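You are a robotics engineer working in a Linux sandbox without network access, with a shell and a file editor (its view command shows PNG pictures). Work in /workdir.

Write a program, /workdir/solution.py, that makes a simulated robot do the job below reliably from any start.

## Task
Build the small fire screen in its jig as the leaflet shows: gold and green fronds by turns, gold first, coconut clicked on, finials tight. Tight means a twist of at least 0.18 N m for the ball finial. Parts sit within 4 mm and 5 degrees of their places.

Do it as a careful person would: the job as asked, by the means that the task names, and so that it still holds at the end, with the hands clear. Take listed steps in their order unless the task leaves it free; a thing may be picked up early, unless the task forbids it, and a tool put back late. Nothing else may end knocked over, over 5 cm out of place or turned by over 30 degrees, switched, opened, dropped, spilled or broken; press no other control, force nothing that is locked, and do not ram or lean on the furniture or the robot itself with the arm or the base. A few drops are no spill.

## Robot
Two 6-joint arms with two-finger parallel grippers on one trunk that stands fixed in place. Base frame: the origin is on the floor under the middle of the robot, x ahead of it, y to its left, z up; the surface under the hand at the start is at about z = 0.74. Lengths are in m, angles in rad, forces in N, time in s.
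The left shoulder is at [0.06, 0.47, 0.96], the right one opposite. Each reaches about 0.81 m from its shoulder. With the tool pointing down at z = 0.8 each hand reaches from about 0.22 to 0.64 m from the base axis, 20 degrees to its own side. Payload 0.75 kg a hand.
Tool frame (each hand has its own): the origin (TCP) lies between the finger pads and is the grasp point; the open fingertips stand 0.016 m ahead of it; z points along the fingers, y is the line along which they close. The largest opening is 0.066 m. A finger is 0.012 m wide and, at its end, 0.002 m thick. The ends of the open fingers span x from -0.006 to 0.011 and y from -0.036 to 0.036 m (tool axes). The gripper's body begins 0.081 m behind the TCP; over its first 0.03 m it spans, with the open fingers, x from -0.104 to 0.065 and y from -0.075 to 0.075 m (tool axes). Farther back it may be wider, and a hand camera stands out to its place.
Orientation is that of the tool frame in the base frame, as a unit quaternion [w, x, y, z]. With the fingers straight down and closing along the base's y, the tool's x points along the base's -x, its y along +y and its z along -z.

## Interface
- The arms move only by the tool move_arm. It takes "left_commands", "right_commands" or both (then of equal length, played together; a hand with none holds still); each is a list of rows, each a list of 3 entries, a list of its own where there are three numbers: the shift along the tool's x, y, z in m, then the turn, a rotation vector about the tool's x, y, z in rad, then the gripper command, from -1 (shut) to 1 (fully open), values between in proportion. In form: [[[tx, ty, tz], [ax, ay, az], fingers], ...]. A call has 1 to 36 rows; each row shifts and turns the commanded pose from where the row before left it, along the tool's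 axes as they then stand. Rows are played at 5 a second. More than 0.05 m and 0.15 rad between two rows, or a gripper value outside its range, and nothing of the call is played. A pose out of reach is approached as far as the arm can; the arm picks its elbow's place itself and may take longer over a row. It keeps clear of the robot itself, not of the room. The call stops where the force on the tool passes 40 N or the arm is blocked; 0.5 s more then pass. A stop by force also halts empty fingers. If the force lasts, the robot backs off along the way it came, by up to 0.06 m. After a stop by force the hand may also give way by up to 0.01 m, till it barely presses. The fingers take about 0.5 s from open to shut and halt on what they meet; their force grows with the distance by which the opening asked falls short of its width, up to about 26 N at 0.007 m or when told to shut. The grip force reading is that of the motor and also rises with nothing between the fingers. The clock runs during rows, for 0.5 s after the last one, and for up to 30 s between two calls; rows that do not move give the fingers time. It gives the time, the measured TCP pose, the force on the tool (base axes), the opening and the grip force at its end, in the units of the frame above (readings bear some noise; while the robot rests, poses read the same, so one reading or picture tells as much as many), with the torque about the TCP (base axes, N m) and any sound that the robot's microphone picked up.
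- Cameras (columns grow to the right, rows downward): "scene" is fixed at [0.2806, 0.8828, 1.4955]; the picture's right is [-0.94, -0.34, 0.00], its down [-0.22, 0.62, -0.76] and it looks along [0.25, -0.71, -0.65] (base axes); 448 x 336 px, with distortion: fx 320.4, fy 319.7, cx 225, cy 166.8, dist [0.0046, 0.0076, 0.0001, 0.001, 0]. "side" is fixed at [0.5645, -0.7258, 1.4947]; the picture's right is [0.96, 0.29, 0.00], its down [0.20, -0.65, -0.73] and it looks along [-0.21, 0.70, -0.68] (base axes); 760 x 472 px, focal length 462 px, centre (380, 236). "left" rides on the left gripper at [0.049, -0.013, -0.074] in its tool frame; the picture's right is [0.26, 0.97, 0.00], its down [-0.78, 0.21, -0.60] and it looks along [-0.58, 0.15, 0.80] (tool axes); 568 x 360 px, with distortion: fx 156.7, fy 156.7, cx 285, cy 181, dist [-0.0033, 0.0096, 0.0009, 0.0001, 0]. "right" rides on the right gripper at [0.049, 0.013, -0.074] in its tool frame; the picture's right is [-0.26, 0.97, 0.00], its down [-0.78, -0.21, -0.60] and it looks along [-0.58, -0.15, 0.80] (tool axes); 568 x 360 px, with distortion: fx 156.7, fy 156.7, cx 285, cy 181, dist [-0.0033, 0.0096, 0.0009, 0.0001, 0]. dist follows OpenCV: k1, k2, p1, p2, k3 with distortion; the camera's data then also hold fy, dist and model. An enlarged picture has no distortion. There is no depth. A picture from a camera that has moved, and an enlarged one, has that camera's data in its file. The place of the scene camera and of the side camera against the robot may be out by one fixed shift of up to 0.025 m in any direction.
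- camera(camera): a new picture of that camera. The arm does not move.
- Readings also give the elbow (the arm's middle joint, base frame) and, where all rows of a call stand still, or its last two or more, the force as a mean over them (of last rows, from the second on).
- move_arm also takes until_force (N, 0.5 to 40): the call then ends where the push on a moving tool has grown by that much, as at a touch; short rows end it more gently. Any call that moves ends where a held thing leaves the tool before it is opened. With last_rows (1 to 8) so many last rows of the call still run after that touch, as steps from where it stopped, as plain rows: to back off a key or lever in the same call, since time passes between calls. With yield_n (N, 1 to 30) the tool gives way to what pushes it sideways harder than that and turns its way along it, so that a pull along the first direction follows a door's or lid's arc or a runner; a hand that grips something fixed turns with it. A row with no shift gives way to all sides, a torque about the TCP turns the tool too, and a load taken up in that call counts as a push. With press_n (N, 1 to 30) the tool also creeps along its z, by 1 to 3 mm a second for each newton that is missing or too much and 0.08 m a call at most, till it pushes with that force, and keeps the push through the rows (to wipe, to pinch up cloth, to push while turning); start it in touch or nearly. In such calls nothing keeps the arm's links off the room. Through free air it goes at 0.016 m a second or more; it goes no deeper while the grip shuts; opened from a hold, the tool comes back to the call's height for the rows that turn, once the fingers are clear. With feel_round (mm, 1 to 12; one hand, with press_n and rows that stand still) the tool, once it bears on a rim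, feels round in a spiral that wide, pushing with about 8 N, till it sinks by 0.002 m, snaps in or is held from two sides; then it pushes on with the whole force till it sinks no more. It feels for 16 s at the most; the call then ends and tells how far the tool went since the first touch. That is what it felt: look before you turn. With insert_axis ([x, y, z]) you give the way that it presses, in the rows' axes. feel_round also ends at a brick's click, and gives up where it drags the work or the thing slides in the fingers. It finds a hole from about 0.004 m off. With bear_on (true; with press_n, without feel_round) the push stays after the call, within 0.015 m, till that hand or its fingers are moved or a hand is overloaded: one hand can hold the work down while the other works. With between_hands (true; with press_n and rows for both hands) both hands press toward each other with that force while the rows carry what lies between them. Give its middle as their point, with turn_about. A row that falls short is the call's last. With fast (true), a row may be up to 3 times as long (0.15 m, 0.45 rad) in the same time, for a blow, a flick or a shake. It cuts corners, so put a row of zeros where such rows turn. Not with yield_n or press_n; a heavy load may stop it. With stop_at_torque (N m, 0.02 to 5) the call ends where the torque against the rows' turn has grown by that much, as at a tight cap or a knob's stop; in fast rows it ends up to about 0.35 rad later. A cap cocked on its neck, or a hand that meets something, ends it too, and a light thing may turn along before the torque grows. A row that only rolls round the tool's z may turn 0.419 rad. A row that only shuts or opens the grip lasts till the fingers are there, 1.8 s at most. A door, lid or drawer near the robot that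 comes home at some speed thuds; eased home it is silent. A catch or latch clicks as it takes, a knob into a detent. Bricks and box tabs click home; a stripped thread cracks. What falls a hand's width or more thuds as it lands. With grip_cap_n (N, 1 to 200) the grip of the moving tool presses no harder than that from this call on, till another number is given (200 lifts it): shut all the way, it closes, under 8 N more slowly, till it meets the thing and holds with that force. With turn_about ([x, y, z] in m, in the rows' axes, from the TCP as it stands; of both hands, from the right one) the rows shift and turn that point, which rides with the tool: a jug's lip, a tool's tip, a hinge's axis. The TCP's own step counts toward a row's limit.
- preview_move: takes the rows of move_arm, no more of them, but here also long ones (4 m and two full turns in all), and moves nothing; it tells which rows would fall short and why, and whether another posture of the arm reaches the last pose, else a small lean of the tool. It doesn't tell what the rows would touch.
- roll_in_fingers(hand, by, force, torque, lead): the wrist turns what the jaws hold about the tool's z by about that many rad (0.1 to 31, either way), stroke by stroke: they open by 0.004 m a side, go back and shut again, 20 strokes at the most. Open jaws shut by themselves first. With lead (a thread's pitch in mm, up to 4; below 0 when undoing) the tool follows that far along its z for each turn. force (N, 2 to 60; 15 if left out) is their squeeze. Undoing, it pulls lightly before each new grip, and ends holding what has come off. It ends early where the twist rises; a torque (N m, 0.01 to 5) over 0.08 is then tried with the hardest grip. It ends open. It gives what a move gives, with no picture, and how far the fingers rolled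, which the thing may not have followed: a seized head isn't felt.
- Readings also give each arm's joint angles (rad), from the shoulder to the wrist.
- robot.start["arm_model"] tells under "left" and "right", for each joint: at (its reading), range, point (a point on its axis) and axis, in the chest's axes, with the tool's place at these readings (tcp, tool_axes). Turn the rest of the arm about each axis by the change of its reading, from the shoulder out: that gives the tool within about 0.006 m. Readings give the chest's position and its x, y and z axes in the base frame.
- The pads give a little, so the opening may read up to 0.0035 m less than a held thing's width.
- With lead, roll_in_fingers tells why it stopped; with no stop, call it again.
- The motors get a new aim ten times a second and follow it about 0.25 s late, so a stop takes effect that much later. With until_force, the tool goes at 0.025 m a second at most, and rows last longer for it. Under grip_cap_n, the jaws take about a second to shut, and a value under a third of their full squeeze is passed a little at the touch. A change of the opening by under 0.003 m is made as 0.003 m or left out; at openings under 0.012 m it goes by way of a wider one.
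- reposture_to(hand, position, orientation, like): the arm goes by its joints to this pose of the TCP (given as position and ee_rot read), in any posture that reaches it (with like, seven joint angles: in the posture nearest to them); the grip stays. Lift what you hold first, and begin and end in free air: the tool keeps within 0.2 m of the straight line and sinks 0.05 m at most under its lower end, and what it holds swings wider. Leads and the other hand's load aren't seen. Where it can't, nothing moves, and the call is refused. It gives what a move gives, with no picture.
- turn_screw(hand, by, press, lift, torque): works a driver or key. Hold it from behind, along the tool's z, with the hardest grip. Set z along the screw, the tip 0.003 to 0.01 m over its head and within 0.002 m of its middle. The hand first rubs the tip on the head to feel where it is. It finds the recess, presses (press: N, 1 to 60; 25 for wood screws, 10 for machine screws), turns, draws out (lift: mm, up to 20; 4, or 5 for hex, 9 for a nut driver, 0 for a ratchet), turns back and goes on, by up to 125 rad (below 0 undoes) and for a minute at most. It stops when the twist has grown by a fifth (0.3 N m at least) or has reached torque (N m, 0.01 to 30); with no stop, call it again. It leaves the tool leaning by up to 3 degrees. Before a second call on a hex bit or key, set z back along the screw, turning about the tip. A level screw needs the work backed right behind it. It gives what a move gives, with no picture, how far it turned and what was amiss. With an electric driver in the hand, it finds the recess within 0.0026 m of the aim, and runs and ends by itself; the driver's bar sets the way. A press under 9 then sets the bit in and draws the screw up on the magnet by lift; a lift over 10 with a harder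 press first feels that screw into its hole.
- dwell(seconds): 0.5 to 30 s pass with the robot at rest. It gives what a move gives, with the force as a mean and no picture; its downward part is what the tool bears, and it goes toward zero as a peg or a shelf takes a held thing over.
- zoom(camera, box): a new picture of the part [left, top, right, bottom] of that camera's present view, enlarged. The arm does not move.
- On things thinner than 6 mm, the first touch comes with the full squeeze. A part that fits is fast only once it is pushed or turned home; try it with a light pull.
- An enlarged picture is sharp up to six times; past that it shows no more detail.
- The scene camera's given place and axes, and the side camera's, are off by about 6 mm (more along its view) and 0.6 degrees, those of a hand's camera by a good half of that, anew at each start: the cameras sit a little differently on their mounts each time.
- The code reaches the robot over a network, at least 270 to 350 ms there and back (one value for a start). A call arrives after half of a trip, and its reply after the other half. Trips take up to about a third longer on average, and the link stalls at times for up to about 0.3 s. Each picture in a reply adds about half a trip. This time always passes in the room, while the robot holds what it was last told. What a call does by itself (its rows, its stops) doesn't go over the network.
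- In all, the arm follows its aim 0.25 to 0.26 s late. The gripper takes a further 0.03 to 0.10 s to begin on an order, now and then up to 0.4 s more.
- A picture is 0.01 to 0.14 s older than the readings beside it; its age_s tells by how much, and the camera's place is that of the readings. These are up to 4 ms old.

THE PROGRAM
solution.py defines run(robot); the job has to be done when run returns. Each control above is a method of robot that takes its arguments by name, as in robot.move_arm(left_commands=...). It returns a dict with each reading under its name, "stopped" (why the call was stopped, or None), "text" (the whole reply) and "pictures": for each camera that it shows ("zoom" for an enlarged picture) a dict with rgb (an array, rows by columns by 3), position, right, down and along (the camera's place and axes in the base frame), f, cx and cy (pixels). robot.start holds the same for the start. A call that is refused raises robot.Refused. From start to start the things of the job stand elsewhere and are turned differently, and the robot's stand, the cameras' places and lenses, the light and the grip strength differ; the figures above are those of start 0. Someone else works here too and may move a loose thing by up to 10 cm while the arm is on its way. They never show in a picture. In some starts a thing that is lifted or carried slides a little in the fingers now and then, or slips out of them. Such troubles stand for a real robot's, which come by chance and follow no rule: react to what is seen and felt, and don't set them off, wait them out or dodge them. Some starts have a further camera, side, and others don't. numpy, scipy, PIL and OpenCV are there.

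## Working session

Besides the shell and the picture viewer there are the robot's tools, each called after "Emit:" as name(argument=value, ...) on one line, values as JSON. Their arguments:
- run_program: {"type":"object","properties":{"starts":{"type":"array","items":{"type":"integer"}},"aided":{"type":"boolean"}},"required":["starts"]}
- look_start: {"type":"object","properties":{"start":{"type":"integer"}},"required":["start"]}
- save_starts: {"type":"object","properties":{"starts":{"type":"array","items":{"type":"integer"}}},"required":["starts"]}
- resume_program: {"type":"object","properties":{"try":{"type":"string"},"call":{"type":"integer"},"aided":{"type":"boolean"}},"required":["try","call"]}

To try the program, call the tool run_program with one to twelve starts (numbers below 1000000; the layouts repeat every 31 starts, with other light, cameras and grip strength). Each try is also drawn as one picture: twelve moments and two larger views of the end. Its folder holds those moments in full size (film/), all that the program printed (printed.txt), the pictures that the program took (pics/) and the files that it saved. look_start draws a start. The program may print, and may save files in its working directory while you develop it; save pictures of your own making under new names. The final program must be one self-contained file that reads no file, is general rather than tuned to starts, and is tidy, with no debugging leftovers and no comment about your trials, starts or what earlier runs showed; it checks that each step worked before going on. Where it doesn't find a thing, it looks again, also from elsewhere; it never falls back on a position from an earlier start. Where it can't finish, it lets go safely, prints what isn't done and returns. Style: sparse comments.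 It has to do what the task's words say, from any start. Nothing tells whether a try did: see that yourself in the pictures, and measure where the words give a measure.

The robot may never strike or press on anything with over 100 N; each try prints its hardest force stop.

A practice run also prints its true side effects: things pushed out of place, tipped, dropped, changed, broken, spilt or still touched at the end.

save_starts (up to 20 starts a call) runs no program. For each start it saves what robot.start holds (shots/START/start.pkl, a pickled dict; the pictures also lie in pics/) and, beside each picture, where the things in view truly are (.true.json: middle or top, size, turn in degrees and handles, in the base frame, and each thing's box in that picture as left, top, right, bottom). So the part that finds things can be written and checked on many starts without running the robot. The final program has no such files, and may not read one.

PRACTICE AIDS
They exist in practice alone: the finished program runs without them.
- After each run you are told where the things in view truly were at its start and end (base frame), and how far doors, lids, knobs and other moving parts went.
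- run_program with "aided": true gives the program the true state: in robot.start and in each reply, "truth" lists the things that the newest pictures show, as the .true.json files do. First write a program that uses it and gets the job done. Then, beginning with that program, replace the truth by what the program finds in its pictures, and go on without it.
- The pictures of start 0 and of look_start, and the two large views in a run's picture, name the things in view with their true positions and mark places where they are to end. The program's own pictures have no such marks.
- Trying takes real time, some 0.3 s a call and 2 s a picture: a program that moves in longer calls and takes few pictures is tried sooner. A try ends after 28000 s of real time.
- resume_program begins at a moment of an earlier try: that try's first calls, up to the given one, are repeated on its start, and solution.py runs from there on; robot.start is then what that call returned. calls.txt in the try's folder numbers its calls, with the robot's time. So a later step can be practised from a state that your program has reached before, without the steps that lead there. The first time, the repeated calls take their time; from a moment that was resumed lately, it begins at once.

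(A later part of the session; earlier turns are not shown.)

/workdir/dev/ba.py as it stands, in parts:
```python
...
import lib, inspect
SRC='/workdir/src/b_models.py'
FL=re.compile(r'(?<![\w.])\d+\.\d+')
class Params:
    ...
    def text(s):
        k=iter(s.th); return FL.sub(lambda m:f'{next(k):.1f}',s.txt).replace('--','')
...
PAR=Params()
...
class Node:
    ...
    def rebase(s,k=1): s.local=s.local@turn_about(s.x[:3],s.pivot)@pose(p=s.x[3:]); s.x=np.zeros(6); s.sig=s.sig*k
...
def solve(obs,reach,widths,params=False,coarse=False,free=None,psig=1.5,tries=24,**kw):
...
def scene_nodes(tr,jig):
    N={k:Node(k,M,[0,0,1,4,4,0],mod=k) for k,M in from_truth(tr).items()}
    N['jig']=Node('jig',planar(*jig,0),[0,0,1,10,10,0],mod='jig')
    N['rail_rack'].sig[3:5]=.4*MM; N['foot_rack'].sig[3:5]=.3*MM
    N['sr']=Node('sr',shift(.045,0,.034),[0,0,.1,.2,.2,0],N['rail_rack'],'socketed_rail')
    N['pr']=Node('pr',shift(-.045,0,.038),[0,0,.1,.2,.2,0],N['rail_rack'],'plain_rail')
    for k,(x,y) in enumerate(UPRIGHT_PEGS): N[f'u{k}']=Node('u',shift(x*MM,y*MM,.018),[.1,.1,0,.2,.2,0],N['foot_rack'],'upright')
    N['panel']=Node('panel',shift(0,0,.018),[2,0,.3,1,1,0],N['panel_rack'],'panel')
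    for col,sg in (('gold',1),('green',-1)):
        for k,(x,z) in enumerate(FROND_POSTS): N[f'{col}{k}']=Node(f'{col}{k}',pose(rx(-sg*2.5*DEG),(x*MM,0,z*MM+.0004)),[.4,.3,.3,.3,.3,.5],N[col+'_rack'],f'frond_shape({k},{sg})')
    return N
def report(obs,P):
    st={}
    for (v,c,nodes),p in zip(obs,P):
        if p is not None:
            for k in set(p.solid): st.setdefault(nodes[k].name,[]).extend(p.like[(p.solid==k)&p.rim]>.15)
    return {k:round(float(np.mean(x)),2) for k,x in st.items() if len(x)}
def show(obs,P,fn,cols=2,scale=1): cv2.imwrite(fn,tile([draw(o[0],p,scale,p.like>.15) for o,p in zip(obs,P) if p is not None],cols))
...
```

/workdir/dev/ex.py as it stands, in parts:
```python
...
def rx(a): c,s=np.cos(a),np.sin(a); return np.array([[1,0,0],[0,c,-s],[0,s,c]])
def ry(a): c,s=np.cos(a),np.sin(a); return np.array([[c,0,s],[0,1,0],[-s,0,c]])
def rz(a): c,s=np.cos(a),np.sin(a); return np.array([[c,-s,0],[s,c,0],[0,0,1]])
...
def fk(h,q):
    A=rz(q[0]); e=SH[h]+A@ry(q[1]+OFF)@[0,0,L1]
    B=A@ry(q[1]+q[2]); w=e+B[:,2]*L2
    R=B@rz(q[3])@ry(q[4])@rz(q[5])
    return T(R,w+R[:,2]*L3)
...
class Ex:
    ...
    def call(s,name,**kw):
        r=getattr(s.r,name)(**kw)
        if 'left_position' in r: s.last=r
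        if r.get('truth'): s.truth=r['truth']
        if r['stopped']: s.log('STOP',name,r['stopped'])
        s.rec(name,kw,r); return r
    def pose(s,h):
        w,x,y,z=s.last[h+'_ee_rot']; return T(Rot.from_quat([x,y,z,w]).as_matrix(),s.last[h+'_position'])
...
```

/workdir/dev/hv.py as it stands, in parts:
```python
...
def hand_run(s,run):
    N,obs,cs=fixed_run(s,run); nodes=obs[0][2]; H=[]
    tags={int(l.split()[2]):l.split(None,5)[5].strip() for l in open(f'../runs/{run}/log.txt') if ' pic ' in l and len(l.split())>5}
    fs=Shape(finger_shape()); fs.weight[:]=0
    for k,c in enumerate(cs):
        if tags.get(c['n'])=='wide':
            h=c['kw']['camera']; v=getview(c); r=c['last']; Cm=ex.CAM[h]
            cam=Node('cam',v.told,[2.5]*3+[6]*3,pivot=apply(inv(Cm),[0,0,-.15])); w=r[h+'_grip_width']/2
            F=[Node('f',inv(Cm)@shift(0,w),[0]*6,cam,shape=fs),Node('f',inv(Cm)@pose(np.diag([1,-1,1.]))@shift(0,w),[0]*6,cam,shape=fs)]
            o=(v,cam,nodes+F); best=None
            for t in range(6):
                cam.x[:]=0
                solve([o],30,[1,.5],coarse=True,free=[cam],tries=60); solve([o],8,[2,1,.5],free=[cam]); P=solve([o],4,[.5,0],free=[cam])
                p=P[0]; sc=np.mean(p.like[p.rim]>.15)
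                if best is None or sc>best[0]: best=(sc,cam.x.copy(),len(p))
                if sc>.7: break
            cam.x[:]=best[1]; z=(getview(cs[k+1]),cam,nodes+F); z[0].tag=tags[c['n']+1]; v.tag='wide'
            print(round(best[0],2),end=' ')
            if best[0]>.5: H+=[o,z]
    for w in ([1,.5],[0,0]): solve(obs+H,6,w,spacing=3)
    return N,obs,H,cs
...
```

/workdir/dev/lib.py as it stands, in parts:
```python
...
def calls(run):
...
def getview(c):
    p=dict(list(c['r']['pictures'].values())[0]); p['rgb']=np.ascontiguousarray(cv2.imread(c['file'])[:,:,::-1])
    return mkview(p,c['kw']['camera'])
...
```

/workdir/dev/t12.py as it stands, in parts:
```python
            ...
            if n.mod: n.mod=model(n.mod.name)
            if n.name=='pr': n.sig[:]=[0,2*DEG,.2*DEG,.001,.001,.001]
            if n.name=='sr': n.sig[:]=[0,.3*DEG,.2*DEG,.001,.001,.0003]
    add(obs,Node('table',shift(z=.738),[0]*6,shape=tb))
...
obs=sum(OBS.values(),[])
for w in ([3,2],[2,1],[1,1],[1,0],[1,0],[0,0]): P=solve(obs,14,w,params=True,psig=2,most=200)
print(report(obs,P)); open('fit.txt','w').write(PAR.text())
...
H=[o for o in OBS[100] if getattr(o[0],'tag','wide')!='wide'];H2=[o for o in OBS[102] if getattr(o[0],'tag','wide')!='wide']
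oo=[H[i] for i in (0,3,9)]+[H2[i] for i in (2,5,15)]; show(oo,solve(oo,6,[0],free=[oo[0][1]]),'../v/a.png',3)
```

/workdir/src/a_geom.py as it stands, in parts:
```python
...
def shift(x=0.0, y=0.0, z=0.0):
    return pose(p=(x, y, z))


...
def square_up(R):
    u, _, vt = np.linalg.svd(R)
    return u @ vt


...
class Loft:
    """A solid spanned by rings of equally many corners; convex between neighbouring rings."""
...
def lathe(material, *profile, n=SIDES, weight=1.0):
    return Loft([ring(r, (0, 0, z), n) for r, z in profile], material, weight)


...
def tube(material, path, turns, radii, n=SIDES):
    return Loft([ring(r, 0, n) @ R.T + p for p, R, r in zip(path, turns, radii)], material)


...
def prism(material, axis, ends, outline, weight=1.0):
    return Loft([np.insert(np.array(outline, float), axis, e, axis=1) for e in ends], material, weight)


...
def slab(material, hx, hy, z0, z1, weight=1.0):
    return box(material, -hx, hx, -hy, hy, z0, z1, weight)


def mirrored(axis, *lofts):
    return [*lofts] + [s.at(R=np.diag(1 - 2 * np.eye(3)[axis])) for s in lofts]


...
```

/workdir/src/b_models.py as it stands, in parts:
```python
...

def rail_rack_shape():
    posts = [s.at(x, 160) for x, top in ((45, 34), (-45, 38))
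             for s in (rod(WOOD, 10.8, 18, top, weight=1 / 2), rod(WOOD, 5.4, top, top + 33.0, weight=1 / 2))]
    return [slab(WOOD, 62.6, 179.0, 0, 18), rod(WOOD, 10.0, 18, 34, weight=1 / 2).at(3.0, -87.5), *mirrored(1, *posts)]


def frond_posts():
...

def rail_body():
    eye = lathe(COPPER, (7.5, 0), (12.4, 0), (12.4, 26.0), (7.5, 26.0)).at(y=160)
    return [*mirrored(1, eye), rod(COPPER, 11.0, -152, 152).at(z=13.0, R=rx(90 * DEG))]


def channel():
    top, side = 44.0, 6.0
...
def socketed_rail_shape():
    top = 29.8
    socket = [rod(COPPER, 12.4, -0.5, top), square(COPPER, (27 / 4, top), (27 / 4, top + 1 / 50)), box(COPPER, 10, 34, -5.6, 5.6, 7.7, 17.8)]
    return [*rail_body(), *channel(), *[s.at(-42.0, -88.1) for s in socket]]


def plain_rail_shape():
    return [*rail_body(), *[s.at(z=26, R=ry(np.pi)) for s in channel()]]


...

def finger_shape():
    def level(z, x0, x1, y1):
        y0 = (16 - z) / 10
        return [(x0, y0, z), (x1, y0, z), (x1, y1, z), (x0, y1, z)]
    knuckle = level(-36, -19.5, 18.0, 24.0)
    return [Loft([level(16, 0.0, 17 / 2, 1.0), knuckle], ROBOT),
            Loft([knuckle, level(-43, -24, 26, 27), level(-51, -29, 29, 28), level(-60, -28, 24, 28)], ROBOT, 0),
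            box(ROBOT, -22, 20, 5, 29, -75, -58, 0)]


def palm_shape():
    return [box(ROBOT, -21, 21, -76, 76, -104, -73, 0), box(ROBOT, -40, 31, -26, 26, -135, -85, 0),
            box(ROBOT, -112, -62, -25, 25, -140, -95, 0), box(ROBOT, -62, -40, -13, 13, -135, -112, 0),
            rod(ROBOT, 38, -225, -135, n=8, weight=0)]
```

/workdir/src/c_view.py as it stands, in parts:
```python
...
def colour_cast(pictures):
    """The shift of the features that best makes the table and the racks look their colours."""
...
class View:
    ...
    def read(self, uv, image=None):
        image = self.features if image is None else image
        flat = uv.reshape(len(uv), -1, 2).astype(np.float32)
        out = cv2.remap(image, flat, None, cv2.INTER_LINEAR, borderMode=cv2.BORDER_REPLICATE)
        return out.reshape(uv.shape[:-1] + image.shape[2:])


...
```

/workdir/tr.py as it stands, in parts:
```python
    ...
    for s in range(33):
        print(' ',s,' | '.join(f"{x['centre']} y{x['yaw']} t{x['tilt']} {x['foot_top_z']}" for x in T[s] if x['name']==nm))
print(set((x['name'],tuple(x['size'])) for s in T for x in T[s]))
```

View /workdir/v/a.png

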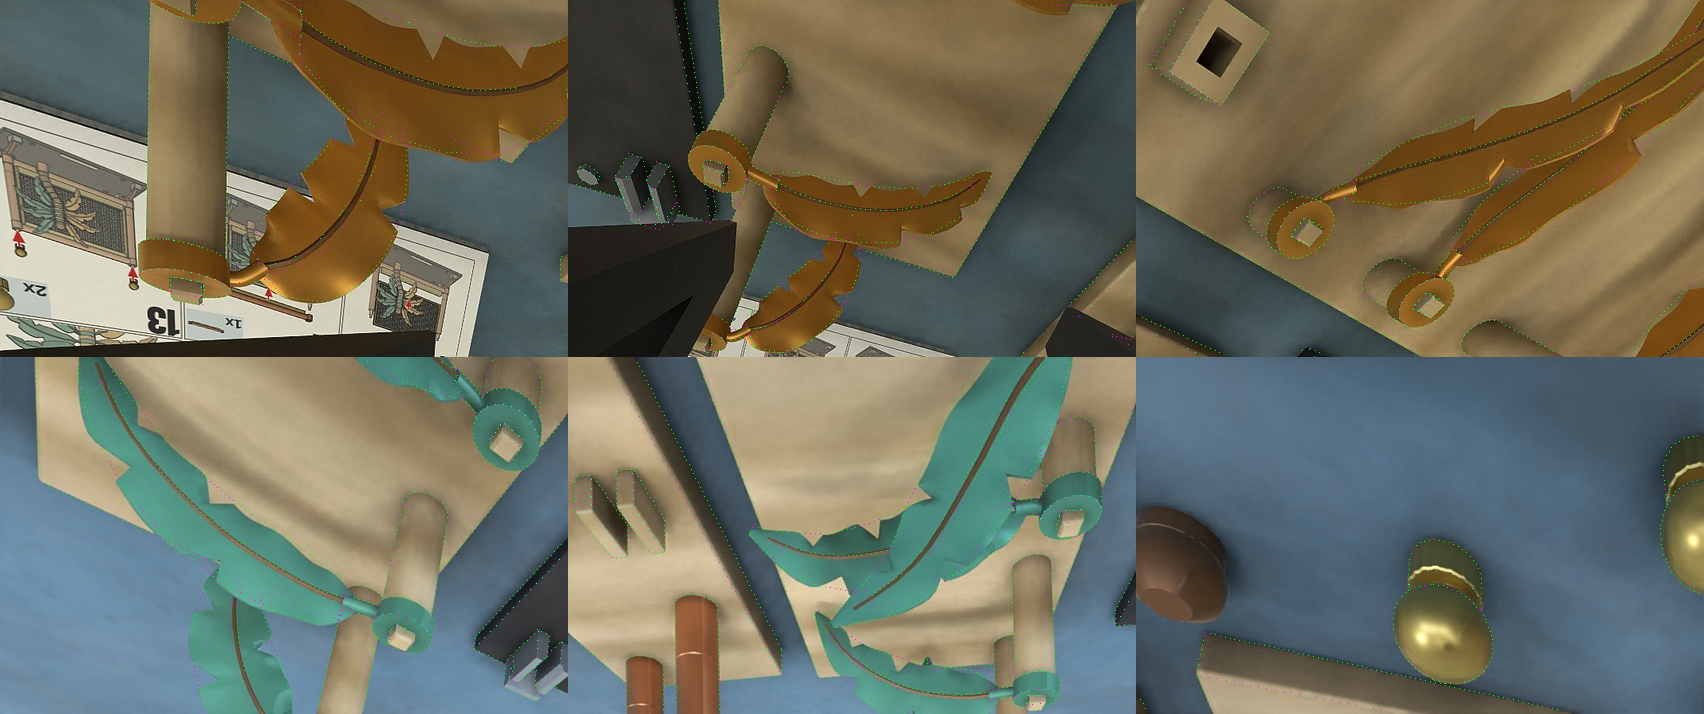

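```bash
cd /workdir && python - <<'EOF'
import re,json
print([ (t['name'],t['size'],t['foot_top_z']) for t in json.load(open('shots/0/pics/000_side.true.json'))['things'] if 'rail' in t['name'] or 'panel' in t['name']])
s=open('dev/fit.txt').read()
def rep(name,new):
    global s
    s,n=re.subn(r'def '+name+r'\(.*\):\n(?:(?:    .*)?\n)+',lambda m:new.strip('\n')+'\n\n\n' if new else '',s); assert n==1,name
rep('rail_rack_shape','''
def rail_rack_shape():
    posts = [rod(WOOD, 10.9, 18, 35, weight=1 / 2), rod(WOOD, 5.3, 35, 67.0, weight=1 / 2)]
    return [slab(WOOD, 62.7, 179.2, 0, 18), rod(WOOD, 9.1, 18, 34, weight=1 / 2).at(3, -88),
            *mirrored(0, *mirrored(1, *[s.at(45, 160) for s in posts]))]
''')
rep('rail_body','''
def rail_body():
    h = 24.5
    eye = lathe(COPPER, (7.5, 0), (12.4, 0), (12.4, h), (7.5, h)).at(y=160)
    return [*mirrored(1, eye), rod(COPPER, 10.9, -152, 152).at(z=h / 2, R=rx(90 * DEG))]
''')
rep('channel','''
def channel(root, flare, lip):
    side = 5.9
    outline = [(3, root), (side, root), (side, lip), (5.2, lip), (3, flare)]
    return mirrored(0, prism(BRASS, 1, (-140, 140), outline))
''')
s=s.replace("*channel(), ","*channel(21, 37.5, 43.0), ").replace("*[s.at(z=26, R=ry(np.pi)) for s in channel()]","*channel(3, -5.0, -10.5)")
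s=s.replace("tube(BRONZE, path, turns, [-1.3] * 8, 8)","tube(OTHER, path, turns, [1] * 8, 8)")
s=s.replace("(78.7, 10), (85.1, 10)","(76, 10), (85.1, 10)").replace("(4.0, 228.3)","(4.5, 226.0)").replace("(thread, 235.9), (3.8, 235)","(thread, 234), (3, 235)")
s=s.replace("(spindle, 160.6), (3.5, 162.6)), lathe(BRASS, (3.0, 164), (2.5, 168.5), (0.8, 170.6))","(spindle, 162.5)), lathe(BRASS, (2.5, 162), (2.4, 167.5), (0.8, 170.6))")
open('src/b_models.py','w').write(s)
s=open('dev/t12.py').read()
s=s.replace("n.sig[:]=[0,2*DEG,.2*DEG,.001,.001,.001]","n.sig[:]=[0,2*DEG,.2*DEG,.001,.001,0];n.local[2,3]=.035").replace(".001,.001,.0003]",".001,.001,0];n.local[2,3]=.035")
open('dev/t12.py','w').write(s)
s=open('dev/ba.py').read().replace("shift(.045,0,.034)","shift(.045,0,.035)").replace("shift(-.045,0,.038)","shift(-.045,0,.035)");open('dev/ba.py','w').write(s)
EOF
cd dev; python t12.py | sed -n 2p; diff ../src/b_models.py fit.txt | grep '^>' | grep -E "channel|eye|h = |203|socket|top = "; cp fit.txt ../src/b_models.py
cat > t13.py <<'EOF'
from ba import *
import ex
np.set_printoptions(suppress=True,linewidth=250,precision=2)
def mk(h,pics,x0=None):
    Cm=np.mean([inv(T)@v.told for v,T,w in pics],0); Cm[:3,:3]=square_up(Cm[:3,:3])
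    tool=Node('roll',np.eye(4),[0,0,.5 if x0 else 0,0,0,0])
    cam=Node(h,Cm,[.4]*3+[3,3,6],tool)
    if x0: cam.x[:]=np.array(x0)*MM; cam.rebase(); cam.sig[:]=[.1*DEG]*3+[.2*MM]*3
    cast=colour_cast([v.p for v,_,_ in pics]); obs=[]
    for v,T,w in pics:
        v.features-=cast
        obs.append((v,cam,[Node('f',shift(0,w/2),[0]*6,mod='finger'),Node('f',pose(np.diag([1,-1,1.]))@shift(0,w/2),[0]*6,mod='finger')]))
    return obs
def T_of(r,h): w,x,y,z=r[h+'_ee_rot']; return pose(Rotation.from_quat([x,y,z,w]).as_matrix(),r[h+'_position'])
G=[]
for run,h,x0 in (('005_start1','left',[-1.26,-.57,1.75,-1.39,1.6,-9.74]),('005_start2','right',[3.06,.3,-1.27,1.32,.65,1.63]),('005_start3','right',None),('006_start0','left',None),('006_start0','right',None)):
    cs=[c for c in calls(run) if 'file' in c and c['kw']['camera']==h]
    G.append(mk(h,[(getview(c),T_of(c['last'],h),c['last'][h+'_grip_width']) for c in cs[:10]],x0))
for obs in G:
    solve(obs,30,[3,2,1],coarse=True,tries=60); P=solve(obs,6,[1,0]); print(report(obs,P),obs[0][1].x/([DEG]*3+[MM]*3))
obs=sum(G,[])
for w in ([3,2],[2,1],[1,0],[0,0]): P=solve(obs,10,w,params=True,psig=2)
for o in G: print(report(o,solve(o,6,[0])),o[0][1].x/([DEG]*3+[MM]*3),o[0][1].sd/([DEG]*3+[MM]*3))
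open('fit.txt','w').write(PAR.text())
oo=[G[0][0],G[1][0],G[2][0],G[2][4],G[2][7],G[2][9]]; show(oo,solve(oo,6,[0]),'../v/a.png',3)
EOF
rm -f ../v/*; python t13.py;  diff ../src/b_models.py fit.txt | grep '^>'
```

```text
[('socketed copper rail', [0.345, 0.066, 0.044], [0.774, 0.818]), ('plain copper rail', [0.345, 0.024, 0.036], [0.764, 0.8]), ('brass mesh panel', [0.292, 0.005, 0.202], [0.758, 0.961])]
{'rail_rack': 0.91, 'jig': 0.89, 'sr': 0.86, 'pr': 0.86, 'trunk': 0.88, 'finial': 0.93, 'gold_rack': 0.89, 'panel_rack': 0.93, 'gold1': 0.81, 'gold2': 0.82, 'gold3': 0.81, 'green_rack': 0.89, 'green0': 0.82, 'green1': 0.85, 'green2': 0.87, 'green3': 0.87, 'gold0': 0.82, 'foot': 0.9, 'coconut': 0.94, 'foot_rack': 0.91, 'u': 0.95, 'panel': 0.93}
>     h = 24.2
>     eye = lathe(COPPER, (7.5, 0), (12.6, 0), (12.5, h), (7.5, h)).at(y=160)
>     top = 28.8
>     socket = [rod(COPPER, 12.4, -1.6, top), square(COPPER, (27 / 4, top), (27 / 4, top + 1 / 50)), box(COPPER, 10, 34, -5.9, 5.6, 6.9, 16.9)]
>     return [*rail_body(), *channel(21, 37.9, 43.1), *[s.at(-42.1, -88.0) for s in socket]]
>     return [*rail_body(), *channel(3, -2.3, -15.0)]
>     return [rod(COPPER, 10.8, 0, 201.4), lathe(BRASS, (r, 203), (r, 220.7), (3.9, 226.7)),
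{'f': 0.55} [ 0.04  0.16  0.14 -0.12  1.34 -1.15]
{'f': 0.78} [ 0.36 -0.08 -0.31  0.96  0.89 -1.23]
{'f': 0.04} [ 0.62  0.5  -0.16  3.58 -1.14 -2.13]
{'f': 0.8} [ 0.97  0.44 -0.07 -2.53  3.73  2.06]
{'f': 0.89} [ 0.57 -0.65 -0.13  2.82  3.88 -2.24]
{'f': 0.65} [-0.07  0.07  0.03  0.05  0.27  0.21] [0.06 0.07 0.09 0.12 0.1  0.1 ]
{'f': 0.82} [ 0.02  0.07 -0.15  0.75 -0.57  0.42] [0.05 0.07 0.09 0.11 0.07 0.08]
{'f': 0.06} [-0.29  0.46  0.18  3.79 -3.53  0.49] [0.1  0.09 0.05 0.16 0.13 0.12]
{'f': 0.83} [ 0.08  0.12 -0.2  -1.94  1.7   3.44] [0.06 0.11 0.03 0.19 0.09 0.08]
{'f': 0.91} [-0.22 -0.29  0.15  2.39  1.58 -0.01] [0.08 0.13 0.04 0.24 0.12 0.12]
>     knuckle = level(-36, -20.1, 19.2, 23.3)
>     return [Loft([level(16, -1.5, 17 / 2, 1.2), knuckle], ROBOT),
```

View /workdir/v/a.png

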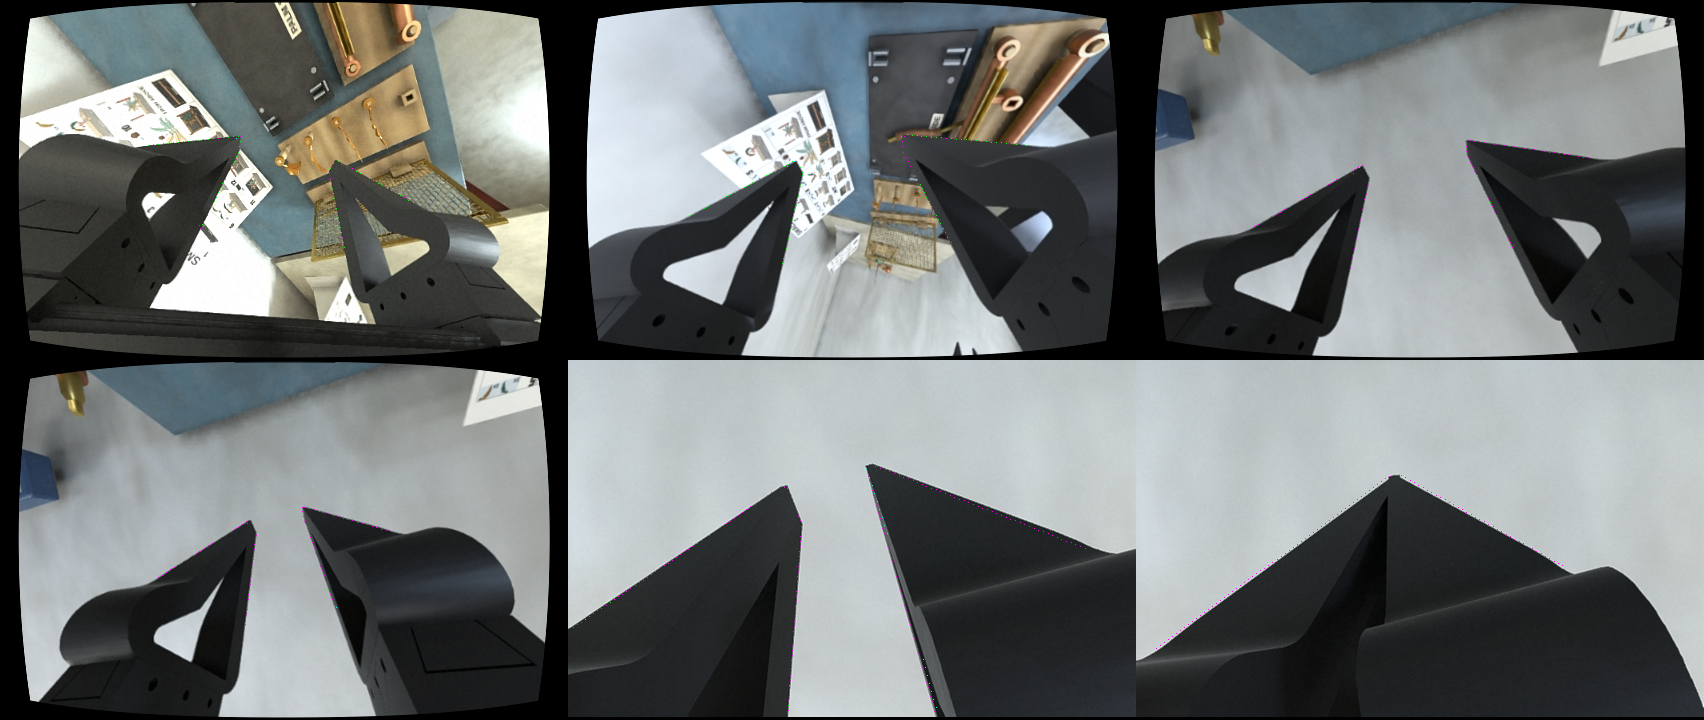

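```bash
cd /workdir && python - <<'EOF'
import re
s=open('src/b_models.py').read()
s=s.replace("channel(3, -2.3, -15.0)","channel(3, -6, -11)").replace("(12.6, 0), (12.5, h)","(12.5, 0), (12.5, h)")
s=s.replace("y0 = (16 - z) / 10\n","y0 = (16 - z) * 10.0 / 100 + 1.0 - 1\n").replace("level(16, 0.0, 17 / 2, 1.0)","level(16.0, -1.5, 8.5, 1.2)")
open('src/b_models.py','w').write(s)
s=open('dev/t13.py').read()
s=s.replace("cast=colour_cast([v.p for v,_,_ in pics])","cast=colour_cast([dict(rgb=cv2.imread(f'../runs/{run}/pics/000_{h}.png')[:,:,::-1])]);print(cast,np.median(pics[0][0].features[280:300,100:130].reshape(-1,3),0)-cast)")
s=s.replace("for w in ([3,2],[2,1],[1,0],[0,0])","for w in ([3,2],[2,1],[1,1],[1,0],[1,0],[0,0])").replace("oo=[G[0][0],G[1][0],G[2][0],G[2][4],G[2][7],G[2][9]]","oo=[G[2][1],G[2][7],G[2][9]]")
open('dev/t13.py','w').write(s)
EOF
cd dev; rm -f ../v/*; python t13.py;  diff ../src/b_models.py fit.txt | grep '^>'
```

```text
[-0.1   0.17 -0.02] [ 3.96 -0.08  0.07]
[-0.38  0.05 -0.06] [ 4.27 -0.14  0.05]
[-0.38  0.14 -0.04] [ 5.71 -0.19  0.05]
[0.23 0.01 0.02] [3.39 0.08 0.02]
[-0.02  0.06  0.02] [3.48 0.02 0.03]
{'f': 0.67} [ 0.07  0.1   0.08 -0.07  1.15 -0.44]
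{'f': 0.68} [ 0.31  0.02 -0.22  0.87  0.56 -0.42]
{'f': 0.61} [ 0.51  0.3   0.13  4.09 -1.93 -0.03]
{'f': 0.76} [ 0.82  0.38 -0.08 -2.41  3.23  2.99]
{'f': 0.9} [ 0.48 -0.59 -0.08  2.81  3.3  -1.02]
{'f': 0.72} [-0.09  0.07  0.    0.14  0.37 -0.14] [0.06 0.07 0.09 0.12 0.09 0.1 ]
{'f': 0.74} [ 0.05  0.09 -0.1   0.6  -0.41  0.02] [0.06 0.07 0.09 0.11 0.08 0.09]
{'f': 0.64} [-0.11  0.64  0.28  3.41 -3.07  0.07] [0.06 0.06 0.03 0.11 0.08 0.09]
{'f': 0.77} [ 0.1  -0.06 -0.24 -1.54  1.95  2.83] [0.06 0.11 0.03 0.19 0.1  0.08]
{'f': 0.9} [-0.22 -0.12  0.18  1.99  1.82 -0.64] [0.08 0.13 0.04 0.23 0.12 0.12]
>         y0 = (16 - z) * 9.2 / 100 + 1.0 - 1
>     knuckle = level(-36, -19.0, 19.4, 22.7)
>     return [Loft([level(15.4, -1.4, 8.7, 1.1), knuckle], ROBOT),
```

View /workdir/v/a.png

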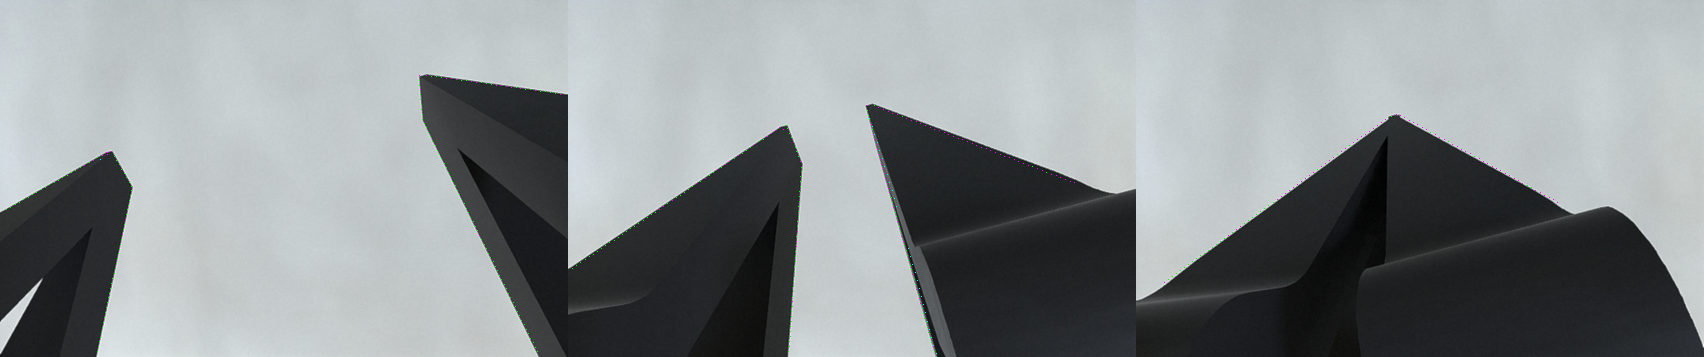

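```bash
cd /workdir && python - <<'EOF'
import re
s=open('src/b_models.py').read()
a=s.index('def finger_shape')
s=s[:a]+'''def finger_shape():
    def level(z, x0, x1, y0, y1):
        inner = (15.4 - z) * 92 / 1000
        return [(x0, inner, z), (x1, inner, z), (x1, y1, z), (x0, y0, z)]
    knuckle = level(-36, -19.0, 19.4, 23.5, 22.7)
    return [Loft([level(15.4, -1.4, 8.7, 1.1, 1.1), knuckle], ROBOT),
            Loft([knuckle, level(-43, -24, 26, 27, 27), level(-51, -29, 29, 28, 28), level(-60, -28, 24, 28, 28)], ROBOT, 0),
            box(ROBOT, -22, 20, 5, 29, -75, -58, 0)]


def palm_shape():
    return [box(ROBOT, -21, 21, -76, 76, -104, -73, 0), box(ROBOT, -40, 31, -26, 26, -135, -85, 0),
            box(ROBOT, -112, -62, -25, 25, -140, -95, 0), box(ROBOT, -62, -40, -13, 13, -135, -112, 0),
            box(ROBOT, 30, 66, -26, 26, -96, -71, 0), rod(ROBOT, 38, -225, -135, n=8, weight=0)]
'''
open('src/b_models.py','w').write(s)
s=open('dev/t13.py').read()
s=re.sub(r"cast=colour_cast\(\[dict.*-cast\)","cast=np.median(pics[0][0].features[230:250,470:500].reshape(-1,3),0)*np.float32([0,1,1])-np.float32([0,.04,.01])",s)
open('dev/t13.py','w').write(s)
EOF
cd dev; python t13.py | tail -5;  diff ../src/b_models.py fit.txt | grep '^>'; cp fit.txt ../src/b_models.py
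python - <<'EOF'
from lib import *
import ex
np.set_printoptions(suppress=True,linewidth=250,precision=1)
cs=[c['r'] for c in calls('005_start5') if 'right_commands' in c['kw']]
for a in (cs[51:75],cs[-24:]):
    P=np.array([r['right_position'] for r in a]); Q=np.array([np.delete(r['right_joint angles'],2) for r in a]); F=np.array([ex.fk('right',q)[:3,3] for q in Q]); t=rz(Q[0,0])[:,1]
    print((P-P[0])@t/MM); print((F-P[0])@t/MM)
EOF
```

```text
{'f': 0.84} [-0.09  0.08  0.01  0.14  0.44 -0.22] [0.06 0.07 0.09 0.12 0.09 0.1 ]
{'f': 0.84} [-0.    0.09 -0.1   0.63 -0.38 -0.1 ] [0.05 0.07 0.09 0.11 0.07 0.08]
{'f': 1.0} [-0.1   0.67  0.29  3.35 -2.96 -0.01] [0.05 0.06 0.03 0.1  0.07 0.08]
{'f': 0.81} [ 0.1  -0.08 -0.25 -1.51  2.04  2.73] [0.06 0.11 0.03 0.19 0.1  0.08]
{'f': 0.84} [-0.24 -0.12  0.19  2.    1.88 -0.7 ] [0.08 0.13 0.04 0.24 0.12 0.12]
>         inner = (15.5 - z) * 92 / 1000
>     knuckle = level(-36, -18.9, 19.4, 23.5, 22.6)
>     return [Loft([level(15.3, -1.4, 8.7, 1.1, 1.0), knuckle], ROBOT),
[0.  0.5 0.6 0.5 0.6 0.6 0.7 0.7 0.6 0.5 0.6 0.8 0.7 0.7 0.7 0.7 0.7 0.7 0.8 0.7 0.7 0.9 1.  1.1]
[0.2 0.2 1.2 1.2 1.2 1.2 1.2 1.2 1.2 1.2 1.2 1.2 1.2 1.2 1.2 1.2 1.2 1.2 1.2 1.2 1.2 1.2 1.2 1.2]
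[0.  0.  0.  0.2 0.3 0.5 0.5 0.3 0.4 0.3 0.3 0.4 0.3 0.3 0.5 0.4 0.7 0.7 0.6 0.9 0.9 0.9 0.9 0.8]
[0.5 0.3 0.3 0.4 0.3 0.4 0.4 0.3 0.4 0.4 0.3 0.3 0.3 0.3 0.4 0.4 0.5 0.4 1.  1.1 1.2 1.2 1.2 1.1]
```

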